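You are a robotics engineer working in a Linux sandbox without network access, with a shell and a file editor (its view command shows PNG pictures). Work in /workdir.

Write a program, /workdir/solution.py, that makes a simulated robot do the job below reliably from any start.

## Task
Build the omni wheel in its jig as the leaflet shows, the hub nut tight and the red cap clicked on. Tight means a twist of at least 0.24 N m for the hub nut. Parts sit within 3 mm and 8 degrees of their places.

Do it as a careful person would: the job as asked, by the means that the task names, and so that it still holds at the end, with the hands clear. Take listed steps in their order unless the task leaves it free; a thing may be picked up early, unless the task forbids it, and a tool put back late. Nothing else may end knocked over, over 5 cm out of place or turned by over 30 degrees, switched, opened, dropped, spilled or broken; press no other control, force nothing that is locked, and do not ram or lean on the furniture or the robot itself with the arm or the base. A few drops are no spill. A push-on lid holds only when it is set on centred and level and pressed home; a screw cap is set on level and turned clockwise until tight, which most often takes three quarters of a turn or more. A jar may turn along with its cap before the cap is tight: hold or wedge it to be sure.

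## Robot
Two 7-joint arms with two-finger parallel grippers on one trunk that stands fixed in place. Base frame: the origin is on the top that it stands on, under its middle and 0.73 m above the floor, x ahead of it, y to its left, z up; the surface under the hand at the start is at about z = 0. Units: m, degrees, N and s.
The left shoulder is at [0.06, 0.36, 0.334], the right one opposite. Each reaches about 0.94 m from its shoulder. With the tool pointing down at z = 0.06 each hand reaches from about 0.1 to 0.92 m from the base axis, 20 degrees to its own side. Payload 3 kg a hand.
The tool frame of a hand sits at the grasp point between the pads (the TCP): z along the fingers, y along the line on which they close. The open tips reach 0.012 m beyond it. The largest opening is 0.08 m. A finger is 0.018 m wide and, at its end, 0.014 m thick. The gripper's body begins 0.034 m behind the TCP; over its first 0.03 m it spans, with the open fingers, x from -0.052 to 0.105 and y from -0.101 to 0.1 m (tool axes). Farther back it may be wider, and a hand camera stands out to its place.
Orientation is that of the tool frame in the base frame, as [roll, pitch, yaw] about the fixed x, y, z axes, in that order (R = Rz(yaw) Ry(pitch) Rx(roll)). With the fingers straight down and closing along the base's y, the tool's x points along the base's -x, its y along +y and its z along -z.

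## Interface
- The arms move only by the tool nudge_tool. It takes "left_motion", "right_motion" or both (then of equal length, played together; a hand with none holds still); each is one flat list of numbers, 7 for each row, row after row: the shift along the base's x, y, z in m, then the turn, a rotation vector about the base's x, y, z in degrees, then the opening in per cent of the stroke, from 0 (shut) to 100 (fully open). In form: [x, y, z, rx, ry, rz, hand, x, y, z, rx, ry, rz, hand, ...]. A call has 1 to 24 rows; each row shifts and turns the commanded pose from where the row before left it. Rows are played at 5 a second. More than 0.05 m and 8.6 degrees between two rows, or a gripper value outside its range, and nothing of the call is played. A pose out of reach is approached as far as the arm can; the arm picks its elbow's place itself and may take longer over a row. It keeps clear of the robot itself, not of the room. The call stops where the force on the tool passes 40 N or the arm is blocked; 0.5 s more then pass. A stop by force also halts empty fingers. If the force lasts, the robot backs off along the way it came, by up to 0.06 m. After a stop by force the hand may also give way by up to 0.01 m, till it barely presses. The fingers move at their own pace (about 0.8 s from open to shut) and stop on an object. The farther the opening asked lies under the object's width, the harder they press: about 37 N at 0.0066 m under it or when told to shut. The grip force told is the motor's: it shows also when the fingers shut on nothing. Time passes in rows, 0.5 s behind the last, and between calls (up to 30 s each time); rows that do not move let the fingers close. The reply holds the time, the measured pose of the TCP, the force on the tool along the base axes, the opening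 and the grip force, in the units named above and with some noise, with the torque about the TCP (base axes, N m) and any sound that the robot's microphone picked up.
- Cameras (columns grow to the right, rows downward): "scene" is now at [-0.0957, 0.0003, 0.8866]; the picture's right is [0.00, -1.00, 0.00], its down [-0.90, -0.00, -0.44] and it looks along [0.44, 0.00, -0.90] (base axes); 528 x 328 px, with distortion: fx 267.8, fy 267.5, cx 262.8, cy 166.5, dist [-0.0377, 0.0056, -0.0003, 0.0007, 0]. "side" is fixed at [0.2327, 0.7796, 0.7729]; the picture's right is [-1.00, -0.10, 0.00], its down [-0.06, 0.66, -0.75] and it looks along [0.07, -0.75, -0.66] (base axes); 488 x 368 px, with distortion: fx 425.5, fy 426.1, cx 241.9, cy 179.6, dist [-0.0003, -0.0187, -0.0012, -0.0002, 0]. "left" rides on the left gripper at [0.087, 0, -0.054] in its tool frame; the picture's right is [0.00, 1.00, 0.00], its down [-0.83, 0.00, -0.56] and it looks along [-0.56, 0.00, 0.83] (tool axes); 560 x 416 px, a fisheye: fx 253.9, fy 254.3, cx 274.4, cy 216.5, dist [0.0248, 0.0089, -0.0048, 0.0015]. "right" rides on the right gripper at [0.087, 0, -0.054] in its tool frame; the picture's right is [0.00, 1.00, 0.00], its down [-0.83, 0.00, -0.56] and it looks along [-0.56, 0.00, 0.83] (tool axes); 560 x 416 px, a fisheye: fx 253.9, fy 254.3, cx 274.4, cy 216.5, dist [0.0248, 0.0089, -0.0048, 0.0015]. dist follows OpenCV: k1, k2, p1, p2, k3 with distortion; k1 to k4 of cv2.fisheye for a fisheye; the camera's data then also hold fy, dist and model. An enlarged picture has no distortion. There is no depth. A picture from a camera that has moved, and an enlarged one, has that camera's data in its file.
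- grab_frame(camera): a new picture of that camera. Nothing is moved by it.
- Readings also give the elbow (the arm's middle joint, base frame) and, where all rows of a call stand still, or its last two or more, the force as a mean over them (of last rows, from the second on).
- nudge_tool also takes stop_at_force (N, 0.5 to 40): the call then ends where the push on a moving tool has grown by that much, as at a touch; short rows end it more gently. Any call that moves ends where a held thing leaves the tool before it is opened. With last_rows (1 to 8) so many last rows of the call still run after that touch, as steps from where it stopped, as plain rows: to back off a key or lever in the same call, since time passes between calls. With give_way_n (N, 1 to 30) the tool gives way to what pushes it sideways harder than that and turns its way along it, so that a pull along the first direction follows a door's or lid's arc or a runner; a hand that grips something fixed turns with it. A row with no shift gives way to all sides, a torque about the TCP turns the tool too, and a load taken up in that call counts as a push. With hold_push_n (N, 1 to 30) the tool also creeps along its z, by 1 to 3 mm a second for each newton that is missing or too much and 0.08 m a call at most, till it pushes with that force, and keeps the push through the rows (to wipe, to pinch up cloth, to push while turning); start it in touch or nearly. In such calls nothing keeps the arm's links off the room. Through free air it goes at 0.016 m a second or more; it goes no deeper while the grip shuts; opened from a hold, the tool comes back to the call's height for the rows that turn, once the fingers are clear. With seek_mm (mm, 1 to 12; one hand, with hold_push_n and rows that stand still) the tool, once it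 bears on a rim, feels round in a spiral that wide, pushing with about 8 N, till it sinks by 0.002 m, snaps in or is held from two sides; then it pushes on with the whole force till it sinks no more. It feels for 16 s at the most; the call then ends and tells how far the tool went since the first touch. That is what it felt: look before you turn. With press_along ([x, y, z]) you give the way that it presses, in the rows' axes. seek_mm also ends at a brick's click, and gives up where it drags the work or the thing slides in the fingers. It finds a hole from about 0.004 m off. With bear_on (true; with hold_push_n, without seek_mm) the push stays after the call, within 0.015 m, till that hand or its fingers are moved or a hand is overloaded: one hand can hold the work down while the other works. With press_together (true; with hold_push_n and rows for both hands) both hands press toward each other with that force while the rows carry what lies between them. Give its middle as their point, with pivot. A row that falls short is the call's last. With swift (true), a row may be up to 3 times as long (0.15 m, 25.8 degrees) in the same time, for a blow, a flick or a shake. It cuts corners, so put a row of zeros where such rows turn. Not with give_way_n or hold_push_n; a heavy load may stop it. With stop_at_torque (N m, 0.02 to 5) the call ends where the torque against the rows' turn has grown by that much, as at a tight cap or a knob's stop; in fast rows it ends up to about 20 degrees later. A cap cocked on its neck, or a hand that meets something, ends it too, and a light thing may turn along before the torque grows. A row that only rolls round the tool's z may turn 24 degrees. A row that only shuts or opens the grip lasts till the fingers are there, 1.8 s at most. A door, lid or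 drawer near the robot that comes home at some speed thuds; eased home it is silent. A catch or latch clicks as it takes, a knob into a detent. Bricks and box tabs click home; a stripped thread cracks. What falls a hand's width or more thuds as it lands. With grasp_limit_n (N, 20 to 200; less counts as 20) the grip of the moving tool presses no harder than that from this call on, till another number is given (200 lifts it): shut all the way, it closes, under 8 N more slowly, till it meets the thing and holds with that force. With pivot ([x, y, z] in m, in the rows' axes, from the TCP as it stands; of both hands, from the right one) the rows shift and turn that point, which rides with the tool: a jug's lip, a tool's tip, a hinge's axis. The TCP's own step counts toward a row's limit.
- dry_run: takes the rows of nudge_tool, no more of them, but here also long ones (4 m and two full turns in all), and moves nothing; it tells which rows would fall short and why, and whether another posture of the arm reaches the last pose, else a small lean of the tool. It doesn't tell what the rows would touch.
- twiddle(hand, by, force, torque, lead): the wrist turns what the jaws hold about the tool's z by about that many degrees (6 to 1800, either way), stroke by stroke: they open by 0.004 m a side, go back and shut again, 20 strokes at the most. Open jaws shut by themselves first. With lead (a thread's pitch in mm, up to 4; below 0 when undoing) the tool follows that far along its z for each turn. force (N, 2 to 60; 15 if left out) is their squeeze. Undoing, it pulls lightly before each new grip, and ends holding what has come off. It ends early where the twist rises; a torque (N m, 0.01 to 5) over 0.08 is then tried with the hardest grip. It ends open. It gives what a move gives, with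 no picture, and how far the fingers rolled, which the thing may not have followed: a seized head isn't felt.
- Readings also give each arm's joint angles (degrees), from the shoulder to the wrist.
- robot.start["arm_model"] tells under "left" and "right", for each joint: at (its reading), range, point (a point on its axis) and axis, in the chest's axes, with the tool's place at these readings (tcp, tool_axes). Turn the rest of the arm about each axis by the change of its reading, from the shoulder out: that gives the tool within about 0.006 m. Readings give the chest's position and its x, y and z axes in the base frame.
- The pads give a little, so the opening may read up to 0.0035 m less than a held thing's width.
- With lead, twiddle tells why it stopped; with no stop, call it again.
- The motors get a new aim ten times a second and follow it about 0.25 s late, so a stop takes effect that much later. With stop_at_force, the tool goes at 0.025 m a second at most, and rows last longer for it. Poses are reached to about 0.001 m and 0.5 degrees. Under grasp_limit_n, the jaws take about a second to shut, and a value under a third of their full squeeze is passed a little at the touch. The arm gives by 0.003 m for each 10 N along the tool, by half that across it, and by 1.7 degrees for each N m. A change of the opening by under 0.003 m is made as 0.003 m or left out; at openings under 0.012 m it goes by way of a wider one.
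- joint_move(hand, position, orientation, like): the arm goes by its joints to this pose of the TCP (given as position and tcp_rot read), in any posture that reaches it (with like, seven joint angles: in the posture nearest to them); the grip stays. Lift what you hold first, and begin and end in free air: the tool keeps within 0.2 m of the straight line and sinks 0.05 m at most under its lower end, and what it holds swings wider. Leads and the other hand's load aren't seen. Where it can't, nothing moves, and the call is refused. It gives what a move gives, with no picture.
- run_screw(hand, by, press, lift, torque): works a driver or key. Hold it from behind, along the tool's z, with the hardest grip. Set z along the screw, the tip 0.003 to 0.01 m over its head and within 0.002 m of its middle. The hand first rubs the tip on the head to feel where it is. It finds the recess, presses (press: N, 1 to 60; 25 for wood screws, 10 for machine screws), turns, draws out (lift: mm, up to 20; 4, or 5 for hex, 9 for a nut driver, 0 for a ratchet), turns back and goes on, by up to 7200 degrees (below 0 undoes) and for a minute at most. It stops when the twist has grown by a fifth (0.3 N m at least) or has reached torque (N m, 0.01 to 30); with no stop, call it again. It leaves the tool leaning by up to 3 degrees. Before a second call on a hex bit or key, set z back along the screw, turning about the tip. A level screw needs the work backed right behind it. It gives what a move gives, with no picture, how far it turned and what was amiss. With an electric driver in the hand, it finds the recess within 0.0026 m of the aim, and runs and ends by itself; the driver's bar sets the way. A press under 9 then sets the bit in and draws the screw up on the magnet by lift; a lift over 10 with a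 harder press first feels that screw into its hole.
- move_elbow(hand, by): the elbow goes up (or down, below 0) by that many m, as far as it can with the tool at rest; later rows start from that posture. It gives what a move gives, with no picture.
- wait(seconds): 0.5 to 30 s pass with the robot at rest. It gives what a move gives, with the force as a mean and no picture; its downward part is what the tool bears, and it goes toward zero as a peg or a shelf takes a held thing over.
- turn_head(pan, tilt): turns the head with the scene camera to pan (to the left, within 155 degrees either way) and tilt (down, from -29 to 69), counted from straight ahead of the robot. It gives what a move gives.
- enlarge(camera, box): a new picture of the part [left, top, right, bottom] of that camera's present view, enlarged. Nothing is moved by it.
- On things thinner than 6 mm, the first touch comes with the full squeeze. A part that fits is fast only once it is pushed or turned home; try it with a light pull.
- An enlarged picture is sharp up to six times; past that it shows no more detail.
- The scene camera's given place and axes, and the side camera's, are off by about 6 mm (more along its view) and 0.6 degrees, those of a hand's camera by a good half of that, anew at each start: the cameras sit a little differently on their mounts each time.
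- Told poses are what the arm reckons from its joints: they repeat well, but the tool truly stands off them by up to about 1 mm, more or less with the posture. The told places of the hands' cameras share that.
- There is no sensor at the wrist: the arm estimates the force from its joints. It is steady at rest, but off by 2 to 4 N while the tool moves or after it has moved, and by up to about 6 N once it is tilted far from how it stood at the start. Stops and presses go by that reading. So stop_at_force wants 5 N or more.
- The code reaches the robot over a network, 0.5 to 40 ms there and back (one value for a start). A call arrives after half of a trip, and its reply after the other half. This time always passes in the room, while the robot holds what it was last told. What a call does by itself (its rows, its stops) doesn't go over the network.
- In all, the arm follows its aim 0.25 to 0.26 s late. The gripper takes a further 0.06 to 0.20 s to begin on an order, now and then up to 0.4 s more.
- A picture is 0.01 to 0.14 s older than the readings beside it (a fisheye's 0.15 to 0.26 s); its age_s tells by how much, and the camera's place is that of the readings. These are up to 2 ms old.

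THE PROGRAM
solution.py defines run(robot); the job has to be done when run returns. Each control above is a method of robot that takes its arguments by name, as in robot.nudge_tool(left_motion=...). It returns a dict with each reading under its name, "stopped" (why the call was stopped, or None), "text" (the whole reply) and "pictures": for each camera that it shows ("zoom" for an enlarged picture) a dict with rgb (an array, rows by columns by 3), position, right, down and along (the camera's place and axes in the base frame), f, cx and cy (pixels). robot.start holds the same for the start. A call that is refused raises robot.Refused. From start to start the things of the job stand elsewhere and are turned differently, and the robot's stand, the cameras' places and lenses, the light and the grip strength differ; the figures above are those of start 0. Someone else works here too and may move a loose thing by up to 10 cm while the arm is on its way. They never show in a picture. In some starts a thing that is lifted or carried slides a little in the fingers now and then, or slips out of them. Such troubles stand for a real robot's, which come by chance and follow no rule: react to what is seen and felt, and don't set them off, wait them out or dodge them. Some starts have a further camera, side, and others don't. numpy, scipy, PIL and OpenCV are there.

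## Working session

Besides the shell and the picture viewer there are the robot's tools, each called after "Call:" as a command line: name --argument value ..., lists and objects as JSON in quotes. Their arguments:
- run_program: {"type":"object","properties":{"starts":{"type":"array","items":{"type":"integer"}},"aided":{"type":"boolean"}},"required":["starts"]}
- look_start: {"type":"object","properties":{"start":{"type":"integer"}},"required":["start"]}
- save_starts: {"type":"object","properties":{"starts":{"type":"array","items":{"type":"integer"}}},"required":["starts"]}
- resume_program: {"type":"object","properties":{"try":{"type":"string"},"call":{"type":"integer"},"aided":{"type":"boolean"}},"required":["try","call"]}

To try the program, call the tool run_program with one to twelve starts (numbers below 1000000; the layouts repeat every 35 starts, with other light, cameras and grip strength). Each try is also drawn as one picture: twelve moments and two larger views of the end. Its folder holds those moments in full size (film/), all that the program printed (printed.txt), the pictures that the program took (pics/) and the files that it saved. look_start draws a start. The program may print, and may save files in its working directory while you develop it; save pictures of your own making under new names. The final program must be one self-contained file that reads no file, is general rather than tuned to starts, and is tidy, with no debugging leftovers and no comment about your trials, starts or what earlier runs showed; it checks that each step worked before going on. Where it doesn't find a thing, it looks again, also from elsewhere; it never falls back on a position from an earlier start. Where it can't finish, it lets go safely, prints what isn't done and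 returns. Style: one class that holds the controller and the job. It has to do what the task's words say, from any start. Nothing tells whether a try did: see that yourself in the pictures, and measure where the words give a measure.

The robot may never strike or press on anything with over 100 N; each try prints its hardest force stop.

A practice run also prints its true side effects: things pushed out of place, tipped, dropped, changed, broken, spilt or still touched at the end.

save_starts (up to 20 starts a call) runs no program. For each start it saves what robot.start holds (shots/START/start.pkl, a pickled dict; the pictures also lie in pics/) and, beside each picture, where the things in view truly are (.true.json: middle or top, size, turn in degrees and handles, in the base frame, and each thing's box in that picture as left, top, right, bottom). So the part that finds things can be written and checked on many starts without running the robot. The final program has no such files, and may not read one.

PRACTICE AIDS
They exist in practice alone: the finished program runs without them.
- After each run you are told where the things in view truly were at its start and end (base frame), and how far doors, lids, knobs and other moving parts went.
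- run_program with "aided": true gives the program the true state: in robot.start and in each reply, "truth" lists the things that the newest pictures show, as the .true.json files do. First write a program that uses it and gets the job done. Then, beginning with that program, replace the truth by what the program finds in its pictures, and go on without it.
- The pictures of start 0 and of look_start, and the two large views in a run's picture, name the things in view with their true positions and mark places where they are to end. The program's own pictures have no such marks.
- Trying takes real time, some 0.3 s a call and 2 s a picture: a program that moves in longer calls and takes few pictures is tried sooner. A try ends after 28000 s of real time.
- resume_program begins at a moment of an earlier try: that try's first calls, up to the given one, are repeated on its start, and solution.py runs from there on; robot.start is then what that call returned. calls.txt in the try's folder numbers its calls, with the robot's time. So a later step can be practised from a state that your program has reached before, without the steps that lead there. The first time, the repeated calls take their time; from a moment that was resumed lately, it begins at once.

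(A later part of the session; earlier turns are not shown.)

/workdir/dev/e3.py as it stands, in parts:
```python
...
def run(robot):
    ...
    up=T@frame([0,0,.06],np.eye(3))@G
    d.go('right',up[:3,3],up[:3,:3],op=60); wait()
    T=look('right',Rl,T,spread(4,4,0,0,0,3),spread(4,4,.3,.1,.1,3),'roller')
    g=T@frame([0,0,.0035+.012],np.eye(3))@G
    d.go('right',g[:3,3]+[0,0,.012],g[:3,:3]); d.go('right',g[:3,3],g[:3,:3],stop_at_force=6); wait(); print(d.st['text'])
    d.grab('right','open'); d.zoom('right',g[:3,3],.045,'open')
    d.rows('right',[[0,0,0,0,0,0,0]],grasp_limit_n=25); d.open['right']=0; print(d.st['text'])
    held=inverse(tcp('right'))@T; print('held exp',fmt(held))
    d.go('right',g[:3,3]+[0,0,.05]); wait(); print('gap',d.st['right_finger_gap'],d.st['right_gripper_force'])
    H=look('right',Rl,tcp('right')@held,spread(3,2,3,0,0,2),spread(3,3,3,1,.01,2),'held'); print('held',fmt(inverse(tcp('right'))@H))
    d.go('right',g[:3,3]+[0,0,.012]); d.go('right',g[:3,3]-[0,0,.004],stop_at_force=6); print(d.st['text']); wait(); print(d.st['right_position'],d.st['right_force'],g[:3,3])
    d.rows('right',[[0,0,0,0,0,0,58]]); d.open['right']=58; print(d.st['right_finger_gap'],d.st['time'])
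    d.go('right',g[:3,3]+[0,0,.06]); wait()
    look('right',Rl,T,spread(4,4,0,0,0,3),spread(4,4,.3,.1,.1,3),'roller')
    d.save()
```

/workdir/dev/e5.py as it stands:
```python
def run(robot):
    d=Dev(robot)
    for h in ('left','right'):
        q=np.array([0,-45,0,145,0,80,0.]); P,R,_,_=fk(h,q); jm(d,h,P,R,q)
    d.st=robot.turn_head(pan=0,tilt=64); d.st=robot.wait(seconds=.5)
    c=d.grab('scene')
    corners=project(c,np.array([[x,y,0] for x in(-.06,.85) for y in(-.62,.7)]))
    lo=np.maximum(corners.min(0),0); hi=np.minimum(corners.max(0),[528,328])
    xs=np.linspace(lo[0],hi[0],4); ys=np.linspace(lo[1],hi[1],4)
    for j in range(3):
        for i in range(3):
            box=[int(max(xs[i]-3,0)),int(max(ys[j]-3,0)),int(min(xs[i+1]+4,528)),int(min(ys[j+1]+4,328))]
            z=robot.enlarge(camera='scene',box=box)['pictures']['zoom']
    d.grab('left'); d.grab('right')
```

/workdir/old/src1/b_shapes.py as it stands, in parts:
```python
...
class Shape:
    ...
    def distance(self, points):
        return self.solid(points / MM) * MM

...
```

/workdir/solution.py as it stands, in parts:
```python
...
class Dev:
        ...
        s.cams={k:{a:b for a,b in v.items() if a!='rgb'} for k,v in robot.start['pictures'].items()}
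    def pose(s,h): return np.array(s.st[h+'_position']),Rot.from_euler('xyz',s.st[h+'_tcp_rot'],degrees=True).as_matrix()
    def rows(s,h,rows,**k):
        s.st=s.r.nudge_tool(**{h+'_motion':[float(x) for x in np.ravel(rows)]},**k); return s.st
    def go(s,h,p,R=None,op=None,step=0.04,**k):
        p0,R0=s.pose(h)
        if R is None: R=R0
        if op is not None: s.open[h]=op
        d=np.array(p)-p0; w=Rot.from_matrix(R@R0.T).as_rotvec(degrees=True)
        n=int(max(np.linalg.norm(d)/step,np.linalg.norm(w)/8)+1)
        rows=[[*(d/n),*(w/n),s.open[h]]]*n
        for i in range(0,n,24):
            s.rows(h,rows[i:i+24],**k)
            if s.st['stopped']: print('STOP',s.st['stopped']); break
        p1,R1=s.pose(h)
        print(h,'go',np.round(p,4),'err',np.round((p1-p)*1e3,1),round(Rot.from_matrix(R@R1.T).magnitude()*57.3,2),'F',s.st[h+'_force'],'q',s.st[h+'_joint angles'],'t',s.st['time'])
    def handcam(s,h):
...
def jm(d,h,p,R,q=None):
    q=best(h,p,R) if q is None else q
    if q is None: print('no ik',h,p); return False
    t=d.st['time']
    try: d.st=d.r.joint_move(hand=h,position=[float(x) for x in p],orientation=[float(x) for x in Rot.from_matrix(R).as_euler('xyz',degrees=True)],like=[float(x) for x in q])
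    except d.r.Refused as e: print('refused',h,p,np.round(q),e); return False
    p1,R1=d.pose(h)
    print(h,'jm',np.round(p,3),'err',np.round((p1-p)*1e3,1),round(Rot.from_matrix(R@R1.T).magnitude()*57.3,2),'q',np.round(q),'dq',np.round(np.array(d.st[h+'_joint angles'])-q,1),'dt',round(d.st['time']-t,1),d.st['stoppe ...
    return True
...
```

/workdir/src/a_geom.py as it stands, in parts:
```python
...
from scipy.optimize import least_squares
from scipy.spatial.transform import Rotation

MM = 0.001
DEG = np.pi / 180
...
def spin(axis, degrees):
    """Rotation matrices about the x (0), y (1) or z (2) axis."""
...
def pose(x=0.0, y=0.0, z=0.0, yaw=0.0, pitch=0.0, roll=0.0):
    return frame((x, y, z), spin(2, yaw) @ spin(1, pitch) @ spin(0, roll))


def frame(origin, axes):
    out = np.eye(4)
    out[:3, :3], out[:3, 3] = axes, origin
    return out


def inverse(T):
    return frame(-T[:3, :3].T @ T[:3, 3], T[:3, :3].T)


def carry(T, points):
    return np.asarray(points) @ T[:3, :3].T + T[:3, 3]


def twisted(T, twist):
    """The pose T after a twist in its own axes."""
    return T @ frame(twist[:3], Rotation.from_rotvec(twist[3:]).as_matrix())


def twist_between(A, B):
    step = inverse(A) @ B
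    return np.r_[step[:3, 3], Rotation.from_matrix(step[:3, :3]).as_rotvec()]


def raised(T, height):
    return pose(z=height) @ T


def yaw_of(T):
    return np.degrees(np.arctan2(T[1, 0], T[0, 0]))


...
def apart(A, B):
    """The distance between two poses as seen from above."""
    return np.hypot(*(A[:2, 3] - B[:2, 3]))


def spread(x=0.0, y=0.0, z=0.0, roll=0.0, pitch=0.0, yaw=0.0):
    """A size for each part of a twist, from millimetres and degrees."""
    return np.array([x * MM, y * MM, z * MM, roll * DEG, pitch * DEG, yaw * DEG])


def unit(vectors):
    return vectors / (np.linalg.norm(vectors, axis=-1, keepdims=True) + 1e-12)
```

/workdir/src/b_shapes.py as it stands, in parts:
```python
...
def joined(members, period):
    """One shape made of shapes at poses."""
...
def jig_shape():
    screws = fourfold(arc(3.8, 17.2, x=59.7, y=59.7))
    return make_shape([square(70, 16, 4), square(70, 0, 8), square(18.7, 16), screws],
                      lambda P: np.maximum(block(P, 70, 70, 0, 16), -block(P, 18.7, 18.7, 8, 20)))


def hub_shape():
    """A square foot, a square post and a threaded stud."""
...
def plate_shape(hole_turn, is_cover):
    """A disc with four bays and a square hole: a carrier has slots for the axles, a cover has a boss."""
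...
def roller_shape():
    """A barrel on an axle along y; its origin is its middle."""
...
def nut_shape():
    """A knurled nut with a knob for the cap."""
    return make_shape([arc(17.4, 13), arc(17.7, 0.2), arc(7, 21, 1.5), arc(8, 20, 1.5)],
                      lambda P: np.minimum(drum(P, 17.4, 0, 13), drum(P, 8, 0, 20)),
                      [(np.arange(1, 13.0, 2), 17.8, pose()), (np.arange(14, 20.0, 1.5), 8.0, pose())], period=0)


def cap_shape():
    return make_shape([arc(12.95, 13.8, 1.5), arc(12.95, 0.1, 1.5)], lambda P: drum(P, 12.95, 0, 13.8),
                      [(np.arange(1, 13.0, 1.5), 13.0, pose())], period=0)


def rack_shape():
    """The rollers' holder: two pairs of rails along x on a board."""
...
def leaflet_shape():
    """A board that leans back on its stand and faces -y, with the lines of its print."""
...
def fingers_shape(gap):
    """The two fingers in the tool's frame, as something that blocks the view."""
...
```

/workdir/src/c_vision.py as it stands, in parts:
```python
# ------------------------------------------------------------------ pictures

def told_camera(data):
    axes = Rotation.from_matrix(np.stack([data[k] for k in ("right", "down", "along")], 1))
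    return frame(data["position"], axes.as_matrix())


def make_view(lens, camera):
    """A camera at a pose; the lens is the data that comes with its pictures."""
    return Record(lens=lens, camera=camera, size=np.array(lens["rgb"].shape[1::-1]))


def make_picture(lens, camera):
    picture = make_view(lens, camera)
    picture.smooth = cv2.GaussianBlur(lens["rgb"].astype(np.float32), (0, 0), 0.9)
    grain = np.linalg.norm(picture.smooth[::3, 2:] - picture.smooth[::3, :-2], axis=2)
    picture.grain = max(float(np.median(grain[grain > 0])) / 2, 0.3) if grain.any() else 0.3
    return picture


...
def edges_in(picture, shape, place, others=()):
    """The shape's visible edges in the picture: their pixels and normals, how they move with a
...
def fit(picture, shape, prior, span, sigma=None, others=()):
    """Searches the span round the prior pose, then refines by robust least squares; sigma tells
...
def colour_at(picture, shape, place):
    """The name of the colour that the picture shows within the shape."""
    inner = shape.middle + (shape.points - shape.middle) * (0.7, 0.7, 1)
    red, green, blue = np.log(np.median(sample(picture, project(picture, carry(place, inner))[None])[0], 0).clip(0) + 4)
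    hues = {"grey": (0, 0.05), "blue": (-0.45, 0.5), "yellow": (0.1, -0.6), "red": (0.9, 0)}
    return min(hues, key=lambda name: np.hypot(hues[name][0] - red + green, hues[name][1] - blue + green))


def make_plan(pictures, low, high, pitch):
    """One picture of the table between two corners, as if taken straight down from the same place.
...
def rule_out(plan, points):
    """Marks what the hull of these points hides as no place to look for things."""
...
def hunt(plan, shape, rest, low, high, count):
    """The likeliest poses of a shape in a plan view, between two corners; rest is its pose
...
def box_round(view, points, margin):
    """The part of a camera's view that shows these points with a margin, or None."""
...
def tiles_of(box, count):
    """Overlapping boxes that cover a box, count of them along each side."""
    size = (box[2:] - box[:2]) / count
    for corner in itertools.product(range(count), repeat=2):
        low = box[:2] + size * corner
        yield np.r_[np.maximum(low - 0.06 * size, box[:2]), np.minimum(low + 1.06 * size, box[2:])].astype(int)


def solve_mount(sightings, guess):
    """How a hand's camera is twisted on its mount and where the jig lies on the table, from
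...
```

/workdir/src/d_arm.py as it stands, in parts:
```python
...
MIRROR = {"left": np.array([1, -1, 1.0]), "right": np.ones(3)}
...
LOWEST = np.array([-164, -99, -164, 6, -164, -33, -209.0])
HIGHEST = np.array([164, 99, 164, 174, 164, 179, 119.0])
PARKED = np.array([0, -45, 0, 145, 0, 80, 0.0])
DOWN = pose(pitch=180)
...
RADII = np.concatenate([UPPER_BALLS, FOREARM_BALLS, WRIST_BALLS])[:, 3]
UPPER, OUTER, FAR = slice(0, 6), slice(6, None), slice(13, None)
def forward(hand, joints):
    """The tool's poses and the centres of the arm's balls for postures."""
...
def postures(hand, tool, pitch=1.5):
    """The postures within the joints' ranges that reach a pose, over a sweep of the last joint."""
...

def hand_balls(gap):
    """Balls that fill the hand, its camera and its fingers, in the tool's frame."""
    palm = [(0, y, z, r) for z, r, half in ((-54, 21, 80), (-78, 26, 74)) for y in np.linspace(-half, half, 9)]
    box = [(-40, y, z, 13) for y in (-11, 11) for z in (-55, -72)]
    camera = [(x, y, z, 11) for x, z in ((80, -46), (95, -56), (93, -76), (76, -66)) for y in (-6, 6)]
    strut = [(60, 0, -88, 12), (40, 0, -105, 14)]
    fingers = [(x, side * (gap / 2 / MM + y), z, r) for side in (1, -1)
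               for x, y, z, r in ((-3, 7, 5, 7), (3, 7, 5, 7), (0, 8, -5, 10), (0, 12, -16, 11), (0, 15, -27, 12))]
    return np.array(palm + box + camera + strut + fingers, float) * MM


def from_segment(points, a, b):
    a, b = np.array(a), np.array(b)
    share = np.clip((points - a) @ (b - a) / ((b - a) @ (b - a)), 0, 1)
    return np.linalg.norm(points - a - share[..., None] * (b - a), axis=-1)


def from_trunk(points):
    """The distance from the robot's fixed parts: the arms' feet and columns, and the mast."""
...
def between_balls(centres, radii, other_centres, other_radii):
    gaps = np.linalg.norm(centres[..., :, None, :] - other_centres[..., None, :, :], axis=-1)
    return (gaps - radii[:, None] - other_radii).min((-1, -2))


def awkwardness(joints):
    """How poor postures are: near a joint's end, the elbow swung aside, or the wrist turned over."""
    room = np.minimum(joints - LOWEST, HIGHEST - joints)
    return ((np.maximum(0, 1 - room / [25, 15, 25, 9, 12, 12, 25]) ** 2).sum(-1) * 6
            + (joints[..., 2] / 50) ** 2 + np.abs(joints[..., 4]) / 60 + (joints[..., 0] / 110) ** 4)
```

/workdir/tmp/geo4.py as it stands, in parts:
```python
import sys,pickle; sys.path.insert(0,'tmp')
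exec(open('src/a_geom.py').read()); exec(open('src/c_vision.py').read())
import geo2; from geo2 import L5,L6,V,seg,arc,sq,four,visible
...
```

```bash
cd /workdir && python3 - <<'EOF'
s=open('src/a_geom.py').read()
s=s.replace("from scipy.spatial.transform","from scipy.sparse.csgraph import dijkstra\nfrom scipy.spatial.transform")
open('src/a_geom.py','w').write(s)
s=open('src/d_arm.py').read()
a=s.index('def hand_balls'); b=s.index('def from_segment')
s=s[:a]+'''def hand_balls():
    """Balls that fill the hand and its camera, in the tool's frame."""
    palm = [(0, y, z, r) for z, r, half in ((-54, 21, 80), (-78, 26, 74)) for y in np.linspace(-half, half, 9)]
    box = [(-40, y, z, 13) for y in (-11, 11) for z in (-55, -72)]
    camera = [(x, y, z, 11) for x, z in ((80, -46), (95, -56), (93, -76), (76, -66)) for y in (-6, 6)]
    strut = [(60, 0, -88, 12), (40, 0, -105, 14)]
    return np.array(palm + box + camera + strut) * MM


def finger_balls(gap):
    finger = ((-3, 7, 5, 7), (3, 7, 5, 7), (0, 8, -5, 9), (0, 12, -16, 11), (0, 15, -27, 12))
    return np.array([(x, side * (gap / 2 / MM + y), z, r) for side in (1, -1) for x, y, z, r in finger]) * MM


'''+s[b:]
open('src/d_arm.py','w').write(s)
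EOF
cat > src/e_parts.py <<'EOF'
# ------------------------------------------------------------------ the parts and how to hold them

HANDS = ("left", "right")
STROKE = 80 * MM
HOVER = 60 * MM
TABLE_LOW, TABLE_HIGH = np.array([-0.06, -0.62]), np.array([0.85, 0.7])
ROLLERS = [f"roller {k + 1}" for k in range(8)]


def make_grip(tips, width, opening, turn=0, lean=0, out=0):
    """A way to hold a part, with the fingertips at a height on it: the tool's pose in the
    part's frame, and the fingers' gap on the part and round it."""
    height = tips + 12 * np.cos(lean * DEG) + 9 * abs(np.sin(lean * DEG))
    return Record(pose=pose(yaw=turn) @ pose(out * MM, 0, height * MM) @ DOWN @ pose(pitch=lean),
                  width=width * MM, opening=opening * MM)


def make_thing(name, shape, colour=None, least=0.55, **more):
    """Something on the table; least is the score that it takes to believe a sighting of it."""
    return Record(name=name, shape=shape, colour=colour, least=least, pose=None, slot=None, fixed=False,
                  misses=[], **more)


def make_part(name, shape, colour, grip, movers, hover, entry, let_go=0.0):
    """A part of the wheel. The grip is the one to fit it with; the movers only fetch it from a tight
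    corner. Over its seat it is checked at the height hover, may first touch at entry, and is freed at let_go."""
    return make_thing(name, shape, colour, grip=grip, movers=movers,
                      hover=hover * MM, entry=entry * MM, let_go=let_go * MM)


def make_plate(colour, kind, height):
    """A carrier or a cover whose seat is at this height on the hub. The palm has to stay over the stud."""
    tips, width, opening = (11.5, 32, 52) if kind == "cover" else (9.5, 58, 74)
    return make_part(f"{colour} {kind}", plate_shape(45 * (colour == "yellow"), kind == "cover"), colour,
                     make_grip(tips, width, opening),
                     [make_grip(2, 41, 60, turn=45, lean=lean, out=48.8) for lean in (0, -20, 20)],
                     hover=137 - height, entry=80 - height, let_go=max(0.0, 49.5 - tips - height))


def make_things():
    """All the things by name, in the order in which they are best told apart."""
    things = [make_thing("leaflet", leaflet_shape(), least=0.45), make_thing("jig", jig_shape()),
              make_thing("rack", rack_shape(), least=0.5),
              make_plate("blue", "cover", 23.5), make_plate("yellow", "cover", 59.5),
              make_plate("blue", "carrier", 8), make_plate("yellow", "carrier", 44),
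              make_part("cap", cap_shape(), "red", make_grip(3, 26, 46),
                        [make_grip(2, 26, 44, lean=lean) for lean in (-30, 30)], hover=40, entry=8),
              make_part("hub", hub_shape(), "grey", make_grip(56, 16, 50),
                        [make_grip(48, 16, 40, lean=lean) for lean in (-45, -30, -15, 15, 30, 45)], hover=35, entry=8),
              make_part("nut", nut_shape(), "grey", make_grip(2, 35, 56),
                        [make_grip(2, 35, 52, lean=lean) for lean in (-30, 30)], hover=50, entry=12)]
    for name, (y, x) in zip(ROLLERS, itertools.product((-38, 38), (-78, -26, 26, 78))):
        things.append(make_part(name, roller_shape(), "grey", make_grip(3.5, 38.6, 48),
                                [make_grip(-6, 24, 36, turn=90, lean=lean) for lean in (0, -15, -30)],
                                hover=80, entry=12))
        things[-1].slot = pose(x * MM, y * MM, 20 * MM)
    return {thing.name: thing for thing in things}


def make_steps():
    """The leaflet's steps in order: the parts that may serve, the thing that takes them, and their seat on it."""
    steps = [("hub", ["hub"], "jig", pose(z=8 * MM))]
    for colour, turn, height in (("blue", 0, 8), ("yellow", 45, 44)):
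        carrier, cover = colour + " carrier", colour + " cover"
        steps.append((carrier, [carrier], "hub", pose(z=height * MM, yaw=turn)))
        steps += [(f"roller {k + 1} of the {carrier}", ROLLERS, carrier, pose(yaw=90 * k) @ pose(42 * MM, 0, 12.5 * MM))
                  for k in range(4)]
        steps.append((cover, [cover], "hub", pose(z=(height + 15.5) * MM, yaw=turn)))
    steps += [("nut", ["nut"], "hub", pose(z=80 * MM)), ("cap", ["cap"], "nut", pose(z=13 * MM))]
    return [Record(title=title, parts=parts, base=base, seat=seat) for title, parts, base, seat in steps]


def likenesses(shape, place):
    """The poses in which a shape fills the same room."""
    return [place @ pose(yaw=yaw) for yaw in range(0, 360, shape.period or 30)]


def nearest_likeness(shape, place, other):
    if not shape.period:
        return place @ pose(yaw=yaw_of(inverse(place) @ other))
    return min(likenesses(shape, place), key=lambda T: np.linalg.norm(twist_between(T, other)[3:]))


def is_within(A, B, limits):
    return (np.abs(twist_between(A, B)) <= limits).all()
EOF
cat > src/f_job.py <<'EOF'
# ------------------------------------------------------------------ the job

class WheelBuilder:
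    """Finds the parts and puts them together in the jig, each with the hand that reaches it best.
    A step that cannot be done raises RuntimeError."""

    def __init__(self, robot):
        self.robot, self.state, self.settled = robot, robot.start, True
        self.random = np.random.default_rng(0)
        self.things, self.steps = make_things(), make_steps()
        self.scene_error = pose()
        self.barred = []
        self.arms = {}
        for hand in HANDS:
            lens = robot.start["pictures"][hand]
            self.arms[hand] = Record(lens=lens, mount=inverse(self.tool(hand)) @ told_camera(lens), twist=np.zeros(6),
                                     aim=self.tool(hand), opening=STROKE, load=None)

    def log(self, *words):  #DBG
        def show(w):  #DBG
            if isinstance(w, np.ndarray) and w.shape == (4, 4):  #DBG
                e = Rotation.from_matrix(w[:3, :3]).as_euler("xyz", degrees=True)  #DBG
                return "(%.1f %.1f %.1f | %.1f %.1f %.1f)" % (*(w[:3, 3] / MM), *e)  #DBG
            if isinstance(w, np.ndarray):  #DBG
                return "[" + " ".join(("%.1f" % x).replace(".0", "") for x in w.ravel()) + "]"  #DBG
            return "%.2f" % w if isinstance(w, (float, np.floating)) else str(w)  #DBG
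        with open("log.txt", "a") as f:  #DBG
            print("%6.1f" % self.state["time"], *map(show, words), file=f)  #DBG

    def sketch(self, picture, shape, place, others, name):  #DBG
        self.count = getattr(self, "count", 0) + 1  #DBG
        im = np.clip(picture.lens["rgb"][:, :, ::-1] * (120 / max(np.median(picture.lens["rgb"]), 60)), 0, 255).astype(np.uint8).copy()  #DBG
        for p in edges_in(picture, shape, place, others)[0][::2]:  #DBG
            cv2.circle(im, tuple(np.rint(p * 8).astype(int).tolist()), 8, (0, 255, 0), -1, cv2.LINE_AA, 3)  #DBG
        cv2.imwrite("v%03d_%d_%s.jpg" % (self.count, self.state["time"], name.replace(" ", "_")), im)  #DBG

    # -------------------------------------------------------------- readings and moves

    def tool(self, hand):
        axes = Rotation.from_euler("xyz", self.state[hand + "_tcp_rot"], degrees=True)
        return frame(self.state[hand + "_position"], axes.as_matrix())

    def joints(self, hand):
        return np.array(self.state[hand + "_joint angles"])

    def gap(self, hand):
        return self.state[hand + "_finger_gap"]

    def act(self, control, **arguments):
        """Calls one of the robot's controls; tells whether it ran to its end."""
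        self.state, self.settled = getattr(self.robot, control)(**arguments), False
        if self.state["stopped"]:  #DBG
            self.log("     stopped:", str(self.state["stopped"])[:130])  #DBG
        for text in self.state["text"].split("\n"):  #DBG
            if "sound" in text or "heard" in text:  #DBG
                self.log("     SOUND", text)  #DBG
        return not self.state["stopped"]

    def settle(self):
        if not self.settled:
            self.act("wait", seconds=0.5)
            self.settled = True

    def rows_to(self, hand, goal, pitch):
        arm = self.arms[hand]
        shift = goal[:3, 3] - arm.aim[:3, 3]
        turn = Rotation.from_matrix(goal[:3, :3] @ arm.aim[:3, :3].T).as_rotvec(degrees=True)
        count = int(max(np.linalg.norm(shift) / pitch, np.linalg.norm(turn) / 6)) + 1
        return np.tile(np.r_[shift / count, turn / count, 100 * arm.opening / STROKE], (count, 1))

    def can_glide(self, hand, goal):
        text = self.robot.dry_run(**{hand + "_motion": self.rows_to(hand, goal, 0.02).ravel().tolist()})["text"]
        if "every row is in reach" not in text:  #DBG
            self.log("     dry run:", text[:300])  #DBG
        return "every row is in reach" in text

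    def glide(self, hand, goal, pitch=0.02, **options):
        """Moves the tool along a straight line; tells whether it got to the end."""
        arm, rows = self.arms[hand], self.rows_to(hand, goal, pitch)
        done = all(self.act("nudge_tool", **{hand + "_motion": rows[k:k + 24].ravel().tolist()}, **options)
                   for k in range(0, len(rows), 24))
        here, way = self.tool(hand), unit(goal[:3, 3] - arm.aim[:3, 3])
        arm.aim = goal if done else frame(goal[:3, 3] + way * (way @ (here[:3, 3] - goal[:3, 3])), goal[:3, :3])
        if not is_within(arm.aim, here, spread(3, 3, 4, 3, 3, 3)):
            self.log("     off aim", arm.aim, here, self.state["text"][-200:])  #DBG
            arm.aim, done = here, False
        return done

    def rise(self, hand, height, pitch=0.02):
        return self.glide(hand, raised(self.arms[hand].aim, height), pitch)

    def set_fingers(self, hand, opening):
        self.arms[hand].opening = opening
        self.glide(hand, self.arms[hand].aim)

    def swing(self, hand, joints):
        """Moves the joints straight to a posture, in pieces; tells whether they got there."""
        start = self.joints(hand)
        count = int(np.abs((joints - start) / [40, 30, 40, 30, 50, 50, 90]).max()) + 1
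        for posture in np.linspace(start, joints, count + 1)[1:]:
            tool = forward(hand, posture)[0]
            try:
                done = self.act("joint_move", hand=hand, position=tool[:3, 3].tolist(), like=posture.tolist(),
                                orientation=Rotation.from_matrix(tool[:3, :3]).as_euler("xyz", degrees=True).tolist())
            except self.robot.Refused:
                import sys; self.log("     refused", hand, start, posture, sys.exc_info()[1])  #DBG
                return False
            self.arms[hand].aim = tool if done else self.tool(hand)
            if not done:
                return False
        if np.abs(self.joints(hand) - joints).max() > 10:  #DBG
            self.log("     other posture", hand, joints, self.joints(hand))  #DBG
        return True

    def follow_route(self, hand, joints):
        for detour in range(4):
            if all(self.swing(hand, posture) for posture in self.route(hand, joints, detour)):
                return
        raise RuntimeError(f"the {hand} arm did not get through")

    def park(self, hands=HANDS):
        for hand in hands:
            if np.abs(self.joints(hand) - PARKED).max() > 8:
                self.follow_route(hand, PARKED)

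    def travel(self, way):
        """Takes an arm to a posture by a clear way, with the other one parked."""
        self.park([hand for hand in HANDS if hand != way.hand])
        self.follow_route(way.hand, way.joints)

    # -------------------------------------------------------------- keeping clear

    def known(self):
        return [thing for thing in self.things.values() if thing.pose is not None]

    def clearance(self, hand, joints, gap, near=None):
        """For each posture, the room that the arm has from the robot and from all else. When it is
        at work near some things, the fingers and their load may touch these and the table."""
        tool, centres = forward(hand, joints)
        load, tips = self.arms[hand].load, finger_balls(gap)
        if load is not None:
            tips = np.vstack([tips, np.insert(carry(load.pose, load.part.shape.points[::9]), 3, 0, axis=1)])
        balls = np.vstack([hand_balls(), tips])
        points = balls[:, :3] @ np.swapaxes(tool[:, :3, :3], 1, 2) + tool[:, None, :3, 3]
        own = [between_balls(points, balls[:, 3], centres[:, UPPER], RADII[UPPER]),
               (from_trunk(points) - balls[:, 3]).min(1), (from_trunk(centres[:, FAR]) - RADII[FAR]).min(1)]
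        points, radii = np.concatenate([centres[:, OUTER], points], 1), np.r_[RADII[OUTER], balls[:, 3]]
        other = HANDS[hand == "left"]
        other_tool, other_centres = forward(other, self.joints(other) if near is None else PARKED)
        own.append(between_balls(points, radii, np.vstack([other_centres, carry(other_tool, [[0, 0, -0.06]])]),
                                 np.r_[RADII, 0.11]) - 0.02)

        def least(distances, may_touch):
            return (distances - radii)[:, :-len(tips) if may_touch else None].min(1)

        room = [least(points[..., 2] - 0.02, False) if near is None else least(points[..., 2], True)]
        for thing in self.known():
            local = carry(inverse(thing.pose), points)
            if thing.name == "leaflet":
                room.append(least(np.minimum(thing.shape.distance(local) - 0.015, 0.26 - local[..., 1]), False))
            elif (np.linalg.norm(local - thing.shape.middle, axis=-1) - radii).min() < thing.shape.radius + 0.03:
                room.append(least(thing.shape.distance(local), thing.name in (near or ())))
        return np.stack([np.min(own, 0), np.min(room, 0)], 1)

    def route(self, hand, end, detour):
        """The shortest clear way to a posture by way of others; a detour shuns the plainest ways."""
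        start, gap = self.joints(hand), self.gap(hand)
        nodes = [start, end, PARKED]
        for posture in (start, end, (start + end) / 2):
            tool = forward(hand, posture)[0]
            for height in (0.11, 0.16, 0.22, 0.3, 0.4):
                choice = postures(hand, raised(tool, height - tool[2, 3])) if height > tool[2, 3] + 0.02 else ()
                if len(choice):
                    posture = choice[np.abs(choice - posture).sum(1).argmin()]
                    nodes.append(posture)
        mixes = self.random.dirichlet([0.7] * 3, 25) @ nodes[:3] + self.random.normal(0, 15, (25, 7))
        nodes = np.vstack([nodes, np.clip(mixes, LOWEST + 5, HIGHEST - 5)])
        clear = self.clearance(hand, nodes, gap)
        usable = (clear > (-4 * MM, 15 * MM)).all(1) | (np.arange(len(nodes)) < 3)
        nodes, clear = nodes[usable], clear[usable]
        lengths = np.linalg.norm((nodes[:, None] - nodes) * [1, 1, 1, 1, 0.6, 0.6, 0.3], axis=2) + 10
        lengths *= self.random.uniform(1, 1 + detour, lengths.shape)
        lengths[0, 1] *= not detour
        checked = set()
        while True:
            before, path = dijkstra(lengths, indices=0, return_predecessors=True)[1], [1]
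            while path[0] > 0:
                path.insert(0, before[path[0]])
            if path[0] < 0:
                raise RuntimeError(f"the {hand} arm has no clear way")
            legs = [leg for leg in zip(path, path[1:]) if leg not in checked]
            if not legs:
                if len(path) > 2:  #DBG
                    self.log("     via", hand, *[forward(hand, nodes[k])[0] for k in path[1:-1]])  #DBG
                return nodes[path[1:]]
            a, b = legs[0]
            checked.add((a, b))
            along = np.linspace(nodes[a], nodes[b], int(lengths[a, b] / 2) + 2)
            need = np.minimum((5 * MM, 25 * MM), np.minimum(clear[a], clear[b]) - 2 * MM)
            if (self.clearance(hand, along, gap) < need).any():
                lengths[a, b] = lengths[b, a] = 0

    def reach(self, hand, tool, lift=0.0, gap=STROKE, near=()):
        """The best posture from which a hand can go straight down by lift to a pose, or None."""
        if any(hand == other and is_within(tool, place, spread(*[10] * 6)) for other, place in self.barred):
            return None
        ends = []
        for place in (tool, raised(tool, lift)):
            choice = postures(hand, place, 3.0)
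            choice = choice[awkwardness(choice) < 9]
            if not len(choice):
                return None
            clear = self.clearance(hand, choice, gap, near)
            cost = awkwardness(choice) + 2 * (np.maximum(0, 1 - clear / (15 * MM)) ** 2).sum(1)
            ends.append((choice, np.where((clear > (-4 * MM, 0)).all(1), cost, np.inf)))
        (low, low_cost), (high, high_cost) = ends
        change = np.abs(low[:, None] - high).max(2)
        cost = (low_cost[:, None] + high_cost) / 2 + (change / 35) ** 3 + np.abs(high - self.joints(hand)).sum(1) / 500
        best = np.unravel_index(cost.argmin(), cost.shape)
        return Record(hand=hand, tool=tool, joints=high[best[1]], cost=cost[best]) if cost[best] < 15 else None

    def best_way(self, hand, part, place, grip, lift, near):
        """The best way for a hand to a grip on a part that is at a place, or None."""
        ways = [self.reach(hand, likeness @ grip.pose, lift, grip.opening, near)
                for likeness in likenesses(part.shape, place)]
        return min(filter(None, ways), key=lambda way: way.cost, default=None)

    def way_to_seat(self, hand, part, step):
        seat = raised(self.things[step.base].pose @ step.seat, part.let_go)
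        near = [thing.name for thing in self.known() if thing.fixed]
        return self.best_way(hand, part, seat, part.grip, part.hover - part.let_go, near)

    def way_to_part(self, hand, part, grip):
        way = self.best_way(hand, part, part.pose, grip, HOVER, [part.name] + ["rack"] * (part.slot is not None))
        if way:
            way.part, way.grip = part, grip
        return way

    # -------------------------------------------------------------- looking

    def view(self, hand):
        arm = self.arms[hand]
        return make_view(arm.lens, twisted(self.tool(hand) @ arm.mount, arm.twist))

    def enlarge(self, camera, box):
        self.settle()
        data = self.robot.enlarge(camera=camera, box=box.tolist())["pictures"]["zoom"]
        if camera == "scene":
            return make_picture(data, self.scene_error @ told_camera(data))
        picture = make_picture(data, twisted(told_camera(data), self.arms[camera].twist))
        picture.tool = told_camera(data) @ inverse(self.arms[camera].mount)
        return picture

    def blockers(self, hand, name):
        """What may stand between a hand's camera and a thing."""
        tool, load = self.tool(hand), self.arms[hand].load
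        others = [(thing.shape, thing.pose) for thing in self.known()
                  if thing.name != name and apart(thing.pose, tool) < 0.13]
        if load is not None and load.part.name != name:
            others.append((load.part.shape, tool @ load.pose))
        return others + [(fingers_shape(self.gap(hand)), tool)]

    def measure(self, hand, thing, prior, span, sigma):
        """Fits a thing in a close-up of the place where it should be."""
        shape, round_about = self.shape_of(thing), np.r_[np.ones(5), thing.shape.period > 0]
        box = box_round(self.view(hand), carry(prior, shape.points), 4 * MM + span[:3].max())
        if box is None:
            raise RuntimeError(f"the {hand} camera does not face the {thing.name}")
        picture = self.enlarge(hand, box)
        seen = fit(picture, shape, prior, span * round_about, sigma * round_about, self.blockers(hand, thing.name))
        seen.picture = picture
        self.log("   see", thing.name, seen.pose, "off", twist_between(prior, seen.pose) / spread(*[1] * 6), "score", seen.score, "cover", seen.cover)  #DBG
        self.sketch(picture, shape, seen.pose, self.blockers(hand, thing.name), thing.name)  #DBG
        return seen

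    def shape_of(self, thing):
        """What is to be seen of a thing: the rack comes with its rollers."""
        if thing.name != "rack":
            return thing.shape
        rollers = [(part.shape, part.slot) for part in self.things.values() if part.slot is not None]
        return joined([(thing.shape, pose())] + rollers, thing.shape.period)

    def put(self, thing, place):
        """Notes where a thing is; the rollers in the rack go with it."""
        thing.pose = place if thing.pose is None else nearest_likeness(thing.shape, place, thing.pose)
        for part in self.things.values():
            if thing.name == "rack" and part.slot is not None:
                part.pose = thing.pose @ part.slot

    def plan_view(self, camera, view, low, high, tiles, pitch):
        """A plan of the table between two corners, from enlarged tiles of a camera's view."""
        x, y = np.meshgrid(*np.linspace(low, high, 25).T)
        box = box_round(view, np.stack([x.ravel(), y.ravel(), 0 * x.ravel()], 1), 0.01)
        plan = make_plan([self.enlarge(camera, tile) for tile in tiles_of(box, tiles)],
                         low - 0.05, high + (0.25, 0.1), pitch)
        for hand in HANDS:
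            column = np.array([(0, -0.36, 0.03), (0.06, -0.36, 0.03), (0.06, -0.36, 0.12), (0.06, -0.36, 0.22)])
            for centre in np.vstack([column * MIRROR[hand], forward(hand, self.joints(hand))[1]]):
                rule_out(plan, centre + 0.06 * np.vstack([np.eye(3), -np.eye(3)]))
        rule_out(plan, np.array(list(itertools.product((-0.1, 0.06), (-0.03, 0.03), (0, 0.12)))))
        return plan

    def identify(self, plan, wanted, low, high):
        """Looks for things in a plan view, one after the other; tells which of them were not found."""
        for thing in self.known():
            if thing.name not in wanted:
                rule_out(plan, carry(thing.pose, thing.shape.points))
        missing = []
        for thing in (self.things[name] for name in wanted):
            shape = self.shape_of(thing)
            hits = hunt(plan, shape, pose(), low, high, 5)
            self.log("      hits", thing.name, *["%.2f%s(%.0f %.0f %.0f)" % (s.score, colour_at(plan, shape, s.pose)[0], *(s.pose[:2, 3] / MM), yaw_of(s.pose)) for s in hits[:3]])  #DBG
            for seen in hits:
                if (seen.score > thing.least and thing.colour in (None, colour_at(plan, shape, seen.pose))
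                        and sum(apart(seen.pose, miss) < 0.02 for miss in thing.misses) < 2):
                    self.put(thing, seen.pose)
                    rule_out(plan, carry(thing.pose, shape.points))
                    break
            else:
                missing.append(thing.name)
        cv2.imwrite("plan_%d.jpg" % self.state["time"], np.clip(plan.lens["rgb"][:, :, ::-1] * (0.8 + 0.5 * plan.open[..., None]), 0, 255).astype(np.uint8))  #DBG
        return missing

    def survey(self, wanted):
        """Looks over the whole table with the head's camera; tells what was not found."""
        self.park()
        self.act("turn_head", pan=0, tilt=64)
        self.settle()
        data = self.robot.grab_frame(camera="scene")["pictures"]["scene"]
        view = make_view(data, self.scene_error @ told_camera(data))
        plan = self.plan_view("scene", view, TABLE_LOW, TABLE_HIGH, 3, 1.25 * MM)
        return self.identify(plan, wanted, TABLE_LOW, TABLE_HIGH)

    def look_round(self, wanted):
        """Looks with the hands' cameras where the arms' columns hide the table from the head."""
        for hand in HANDS:
            y = -0.52 * MIRROR[hand][1]
            way = wanted and self.reach(hand, pose(0.36, y, 0.32, 180) @ DOWN)
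            if way:
                self.travel(way)
                low, high = np.array([-0.08, y - 0.2]), np.array([0.5, y + 0.2])
                wanted = self.identify(self.plan_view(hand, self.view(hand), low, high, 2, MM), wanted, low, high)
        return wanted

    def search_again(self, name):
        """Looks for all the loose things anew, as one of them is not where it was."""
        wanted = [thing.name for thing in self.things.values() if not thing.fixed and thing.slot is None]
        if name in self.survey(wanted) and self.look_round([name]):
            raise RuntimeError(f"the {name} is nowhere to be seen")

    def calibrate(self, hand):
        """Finds how a hand's camera sits on its mount by looking at the jig from all sides;
        returns the jig's pose."""
        arm, jig = self.arms[hand], self.things["jig"]
        ways = [self.reach(hand, jig.pose @ pose(z=0.14, yaw=yaw) @ DOWN) for yaw in range(0, 360, 45)]
        ways = sorted((way for way in ways if way and way.cost < 6), key=lambda way: way.joints[6])
        sightings, guess = [], jig.pose
        for k in sorted({round(share * (len(ways) - 1)) for share in np.linspace(0, 1, 4) if ways}):
            self.travel(ways[k])
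            doubt = 14 if sightings else 28
            seen = self.measure(hand, jig, guess, spread(doubt, doubt, 6, 0, 0, 3), spread(20, 20, 6, 1, 1, 3))
            if seen.score > 0.4:
                sightings.append((seen.picture.camera, inverse(seen.picture.camera) @ seen.pose, seen.information))
                guess = pose(*seen.pose[:2, 3], 0, yaw_of(seen.pose))
        if len(sightings) < 2:
            raise RuntimeError("the jig was not seen from near by")
        arm.twist, place = solve_mount(sightings, guess)
        self.log("calibrated", hand, arm.twist / spread(*[1] * 6), place)  #DBG
        return place

    def take_stock(self):
        """Finds all the things, and sets the head's camera right by what the hands see of the jig."""
        missing = self.survey([name for name in self.things if name not in ROLLERS])
        for name in ("leaflet", "jig"):
            if name in missing:
                raise RuntimeError(f"the {name} is nowhere to be seen")
            self.things[name].fixed = True
        for hand in HANDS:
            correction = self.calibrate(hand) @ inverse(self.things["jig"].pose)
            self.scene_error = correction @ self.scene_error
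            for thing in self.known():
                thing.pose = correction @ thing.pose
        self.look_round(missing)

    # -------------------------------------------------------------- picking

    def choose(self, step):
        """The best way to a part for this step, of those that lead on to its seat, or None."""
        parts = [self.things[name] for name in step.parts if not self.things[name].fixed]
        if any(part.pose is None for part in parts):
            self.search_again(parts[0].name if parts[0].slot is None else "rack")
        options = []
        for hand in HANDS:
            onward = self.way_to_seat(hand, parts[0], step)
            ways = [self.way_to_part(hand, part, part.grip) for part in parts] if onward else []
            options += [(way.cost + onward.cost, way) for way in ways if way]
            self.log("   options", hand, onward and onward.cost, *[way and way.cost for way in ways])  #DBG
        return min(options, key=lambda option: option[0], default=(0, None))[1]

    def spot(self, hand, part):
        """Measures a part on the table from above; tells whether it is there."""
        span = spread(12, 12, 0, 0, 0, 8)
        for thing in ([] if part.slot is None else [self.things["rack"]]) + [part]:
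            seen = self.measure(hand, thing, thing.pose, span, spread(10, 10, 0.5, 0.1, 0.1, 8))
            if seen.score < 0.45:
                thing.misses.append(thing.pose)
                self.search_again(thing.name)
                return False
            self.put(thing, seen.pose)
            span = spread(2, 2, 0, 0, 0, 2)
        return True

    def pick(self, way):
        """Takes a part from the table; tells whether it is in the hand."""
        hand, part, grip, arm = way.hand, way.part, way.grip, self.arms[way.hand]
        self.log("pick", part.name, hand, way.tool, way.joints, way.cost)  #DBG
        self.travel(way)
        self.set_fingers(hand, grip.opening)
        if not self.spot(hand, part):
            return False
        place = nearest_likeness(part.shape, part.pose, way.tool @ inverse(grip.pose))
        tool = place @ grip.pose
        if not self.reach(hand, tool, HOVER, grip.opening, [part.name] + ["rack"] * (part.slot is not None)):
            return False
        self.glide(hand, raised(tool, HOVER))
        if not (self.can_glide(hand, tool) and self.glide(hand, tool, stop_at_force=9)):
            self.barred.append((hand, tool))
            self.glide(hand, raised(tool, HOVER))
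            return False
        seen = self.measure(hand, part, place, spread(4, 4, 0, 0, 0, 4), spread(4, 4, 0.5, 0.1, 0.1, 4))
        if seen.score > 0.4:
            centred = frame(np.r_[(seen.pose @ grip.pose)[:2, 3], tool[2, 3]], (seen.pose @ grip.pose)[:3, :3])
            if not is_within(centred, self.tool(hand), spread(1, 0.7, 5, 5, 5, 1.5)):
                self.glide(hand, centred, stop_at_force=9)
            self.set_fingers(hand, 0)
            self.log("   gap", self.gap(hand) / MM, self.state[hand + "_gripper_force"])  #DBG
            if -4.5 * MM < self.gap(hand) - grip.width < 2.5 * MM:
                arm.load = Record(part=part, grip=grip, pose=inverse(grip.pose), gap=self.gap(hand))
                part.pose = part.slot = None
                self.rise(hand, 10 * MM, 3 * MM)
                self.rise(hand, HOVER - 10 * MM)
                return self.is_holding(hand)
            self.set_fingers(hand, grip.opening)
        self.glide(hand, raised(tool, HOVER))
        return False

    def is_holding(self, hand):
        arm = self.arms[hand]
        if arm.load is not None and self.gap(hand) < arm.load.gap - 6 * MM:
            self.log("LOST", arm.load.part.name, self.tool(hand))  #DBG
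            arm.load = None
        return arm.load is not None

    # -------------------------------------------------------------- fitting

    def aim_at_seat(self, hand, step):
        """Measures the part in the hand and the thing that takes it; returns the tool's pose at the seat."""
        load, base = self.arms[hand].load, self.things[step.base]
        sway = 0 if load.part.name in ROLLERS else 6
        seen = self.measure(hand, load.part, self.tool(hand) @ load.pose,
                            spread(4, 0, 4, 0, sway, 0), spread(4, 0.5, 3, 1, sway, 2))
        load.pose = inverse(seen.picture.tool) @ seen.pose
        seen = self.measure(hand, base, base.pose, spread(2.5, 2.5, 0, 0, 0, 2), spread(2, 2, 0.3, 0.2, 0.2, 2))
        base.pose = seen.pose
        seat = nearest_likeness(load.part.shape, base.pose @ step.seat, self.tool(hand) @ load.pose)
        return seat @ inverse(load.pose)

    def lower(self, hand, goal, depth):
        """Feeds the part in the hand down to a height over its seat, pecking round about where it
        meets an edge; tells whether it got there."""
        part = self.arms[hand].load.part
        self.glide(hand, raised(goal, part.hover))
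        self.glide(hand, raised(goal, part.entry + 3 * MM), stop_at_force=9)
        target = goal
        for peck in range(8):
            self.glide(hand, raised(target, depth - 1.5 * MM), 2 * MM, stop_at_force=7)
            height = self.tool(hand)[2, 3] - goal[2, 3]
            self.log("   peck", peck, "height", height / MM, "err", (self.tool(hand)[:2, 3] - goal[:2, 3]) / MM, np.array(self.state[hand + "_force"]))  #DBG
            if height < depth + 1.5 * MM:
                return True
            target = pose(*(0.45 * MM * np.sqrt(peck) * spin(2, 137.5 * peck)[:2, 0])) @ goal
            self.glide(hand, raised(target, height + 2 * MM))
        return False

    def let_go(self, hand):
        arm = self.arms[hand]
        part = arm.load.part
        part.pose = self.tool(hand) @ arm.load.pose
        self.set_fingers(hand, arm.load.grip.opening)
        arm.load = None

    def is_seated(self, hand, part, seat):
        seen = self.measure(hand, part, seat, spread(3, 3, 4, 0, 0, 4), spread(3, 3, 3, 3, 3 * (part.name not in ROLLERS), 4))
        if seen.score > 0.4 and is_within(seat, seen.pose, spread(2.2, 2.2, 2.2, 5, 5, 5)):
            part.pose = pose(*seen.pose[:2, 3], seat[2, 3], yaw_of(seen.pose))
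            return True
        return False

    def fit_part(self, hand, step):
        """Sets the part in the hand on its seat; tells whether it is there."""
        part = self.arms[hand].load.part
        way = self.way_to_seat(hand, part, step)
        self.log("fit", part.name, hand, way.tool, way.joints, way.cost)  #DBG
        self.travel(way)
        for attempt in range(3):
            if not self.is_holding(hand):
                return False
            goal = self.aim_at_seat(hand, step)
            seat = goal @ self.arms[hand].load.pose
            if self.lower(hand, goal, part.entry if part.name in ("nut", "cap") else part.let_go):
                break
            self.glide(hand, raised(goal, part.hover))
        else:
            raise RuntimeError(f"the {part.name} does not go in")
        if part.name == "nut":
            self.screw_on(hand, goal)
        if part.name == "cap":
            self.press_on(hand, goal)
        self.let_go(hand)
        self.glide(hand, raised(goal, part.let_go + 50 * MM))
        if not self.is_seated(hand, part, seat):
            self.log("NOT SEATED")  #DBG
            part.pose = seat  #DBG
        part.fixed = True
        return True

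    def screw_on(self, hand, goal):
        for k in range(6):
            self.act("twiddle", hand=hand, by=720, force=20, torque=0.35, lead=1.5)
            self.log("twiddle", (self.tool(hand)[2, 3] - goal[2, 3]) / MM, self.state["text"][-600:])  #DBG
            self.arms[hand].aim = self.tool(hand)
            if self.tool(hand)[2, 3] - goal[2, 3] < 1 * MM:
                break

    def press_on(self, hand, goal):
        self.glide(hand, raised(goal, -10 * MM), MM, stop_at_force=33)
        self.log("press", (self.tool(hand)[2, 3] - goal[2, 3]) / MM, self.state["text"][-900:])  #DBG

    def do_step(self, step):
        self.log("STEP", step.title)  #DBG
        for attempt in range(8):
            way = self.choose(step)
            if way is None:
                raise RuntimeError("no hand reaches it")
            if self.pick(way) and self.fit_part(way.hand, step):
                return
        raise RuntimeError("all tries failed")

    def build(self):
        done = 0
        try:
            self.take_stock()
            for done, step in enumerate(self.steps):
                self.do_step(step)
            self.park()
            print("The wheel is built.")
        except (RuntimeError, self.robot.Refused) as trouble:
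            self.log("FAILED", trouble)  #DBG
            print(f"Stopped: {trouble}. Not done: {', '.join(step.title for step in self.steps[done:])}.")


def run(robot):
    WheelBuilder(robot).build()
EOF
cat > build.py <<'EOF'
import sys,glob,re
src='\n\n'.join(open(f).read().rstrip('\n')+'\n' for f in sorted(glob.glob('/workdir/src/[a-z]_*.py')))
if 'final' in sys.argv:
    src='\n'.join(l for l in src.split('\n') if not l.endswith('#DBG'))
    src=re.sub(r'\n{3,}(?= )','\n\n',src); src=re.sub(r'\n{4,}','\n\n\n',src)
open('/workdir/solution.py','w').write(src); compile(src,'solution.py','exec'); print(len(src.split('\n')),'lines')
EOF
sed -i 's/    print("   chi".*#DBG/    print("   chi", np.abs(errors(p)[6:]).reshape(-1, 6).max(1).round(1), file=open("log.txt", "a"))  #DBG/' src/c_vision.py
python3 build.py
```

```text
1308 lines
```

Call:
run_program --starts '[0]'

```text
start 0: the program ran to its end; ended at 399 s after 337 calls; force stops 0; side effects: omni cross yellow is still touched; picture: runs/013_start0/film.png
truly, at the start (base frame, m): wheel hub middle [0.284, -0.353, 0.046], turned -147.0 degrees; roller carrier middle [0.174, 0.083, 0.008], turned -142.0 degrees; wheel roller middle [0.145, -0.107, 0.02], turned -61.0 degrees; wheel roller middle [0.17, -0.153, 0.02], turned -61.0 degrees; wheel roller middle [0.195, -0.199, 0.02], turned -61.0 degrees; wheel roller middle [0.22, -0.244, 0.02], turned -61.0 degrees; carrier cover middle [0.331, 0.131, 0.01], turned -104.0 degrees; roller carrier middle [0.269, 0.277, 0.008], turned -58.0 degrees; wheel roller middle [0.212, -0.071, 0.02], turned -61.0 degrees; wheel roller middle [0.237, -0.117, 0.02], turned -61.0 degrees; wheel roller middle [0.262, -0.162, 0.02], turned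 -61.0 degrees; wheel roller middle [0.287, -0.208, 0.02], turned -61.0 degrees; carrier cover middle [0.529, 0.32, 0.01], turned -109.0 degrees; hub nut middle [0.489, -0.351, 0.011], turned -76.0 degrees; hub cap middle [0.43, -0.284, 0.007], turned 52.0 degrees; wheel leaflet middle [0.618, -0.02, 0.133], turned -85.0 degrees
truly, at the end (base frame, m): wheel hub middle [0.33, 0.0, 0.054], turned 89.0 degrees; roller carrier middle [0.33, 0.0, 0.026], turned 179.0 degrees; wheel roller middle [0.145, -0.107, 0.02], turned -61.0 degrees; wheel roller middle [0.17, -0.153, 0.02], turned -61.0 degrees; wheel roller middle [0.194, -0.199, 0.02], turned -61.0 degrees; wheel roller middle [0.219, -0.244, 0.02], turned -61.0 degrees; carrier cover middle [0.33, 0.0, 0.044], turned -91.0 degrees; roller carrier middle [0.33, 0.0, 0.151], turned -47.0 degrees; wheel roller middle [0.371, -0.002, 0.031], turned -1.0 degrees; wheel roller middle [0.331, 0.041, 0.031], turned 89.0 degrees; wheel roller middle [0.288, 0.001, 0.031], turned -2.0 degrees; wheel roller middle [0.329, -0.042, 0.031], turned 89.0 degrees; carrier cover middle [0.529, 0.32, 0.01], turned -109.0 degrees; hub nut middle [0.489, -0.351, 0.011], turned -76.0 degrees; hub cap middle [0.43, -0.284, 0.007], turned 52.0 degrees; roller holder middle [0.216, -0.158, 0.011], turned -61.0 degrees
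Stopped: the yellow carrier does not go in. Not done: yellow carrier, roller 1 of the yellow carrier, roller 2 of the yellow carrier, roller 3 of the yellow carrier, roller 4 of the yellow carrier, yellow cover, nut, cap.
```

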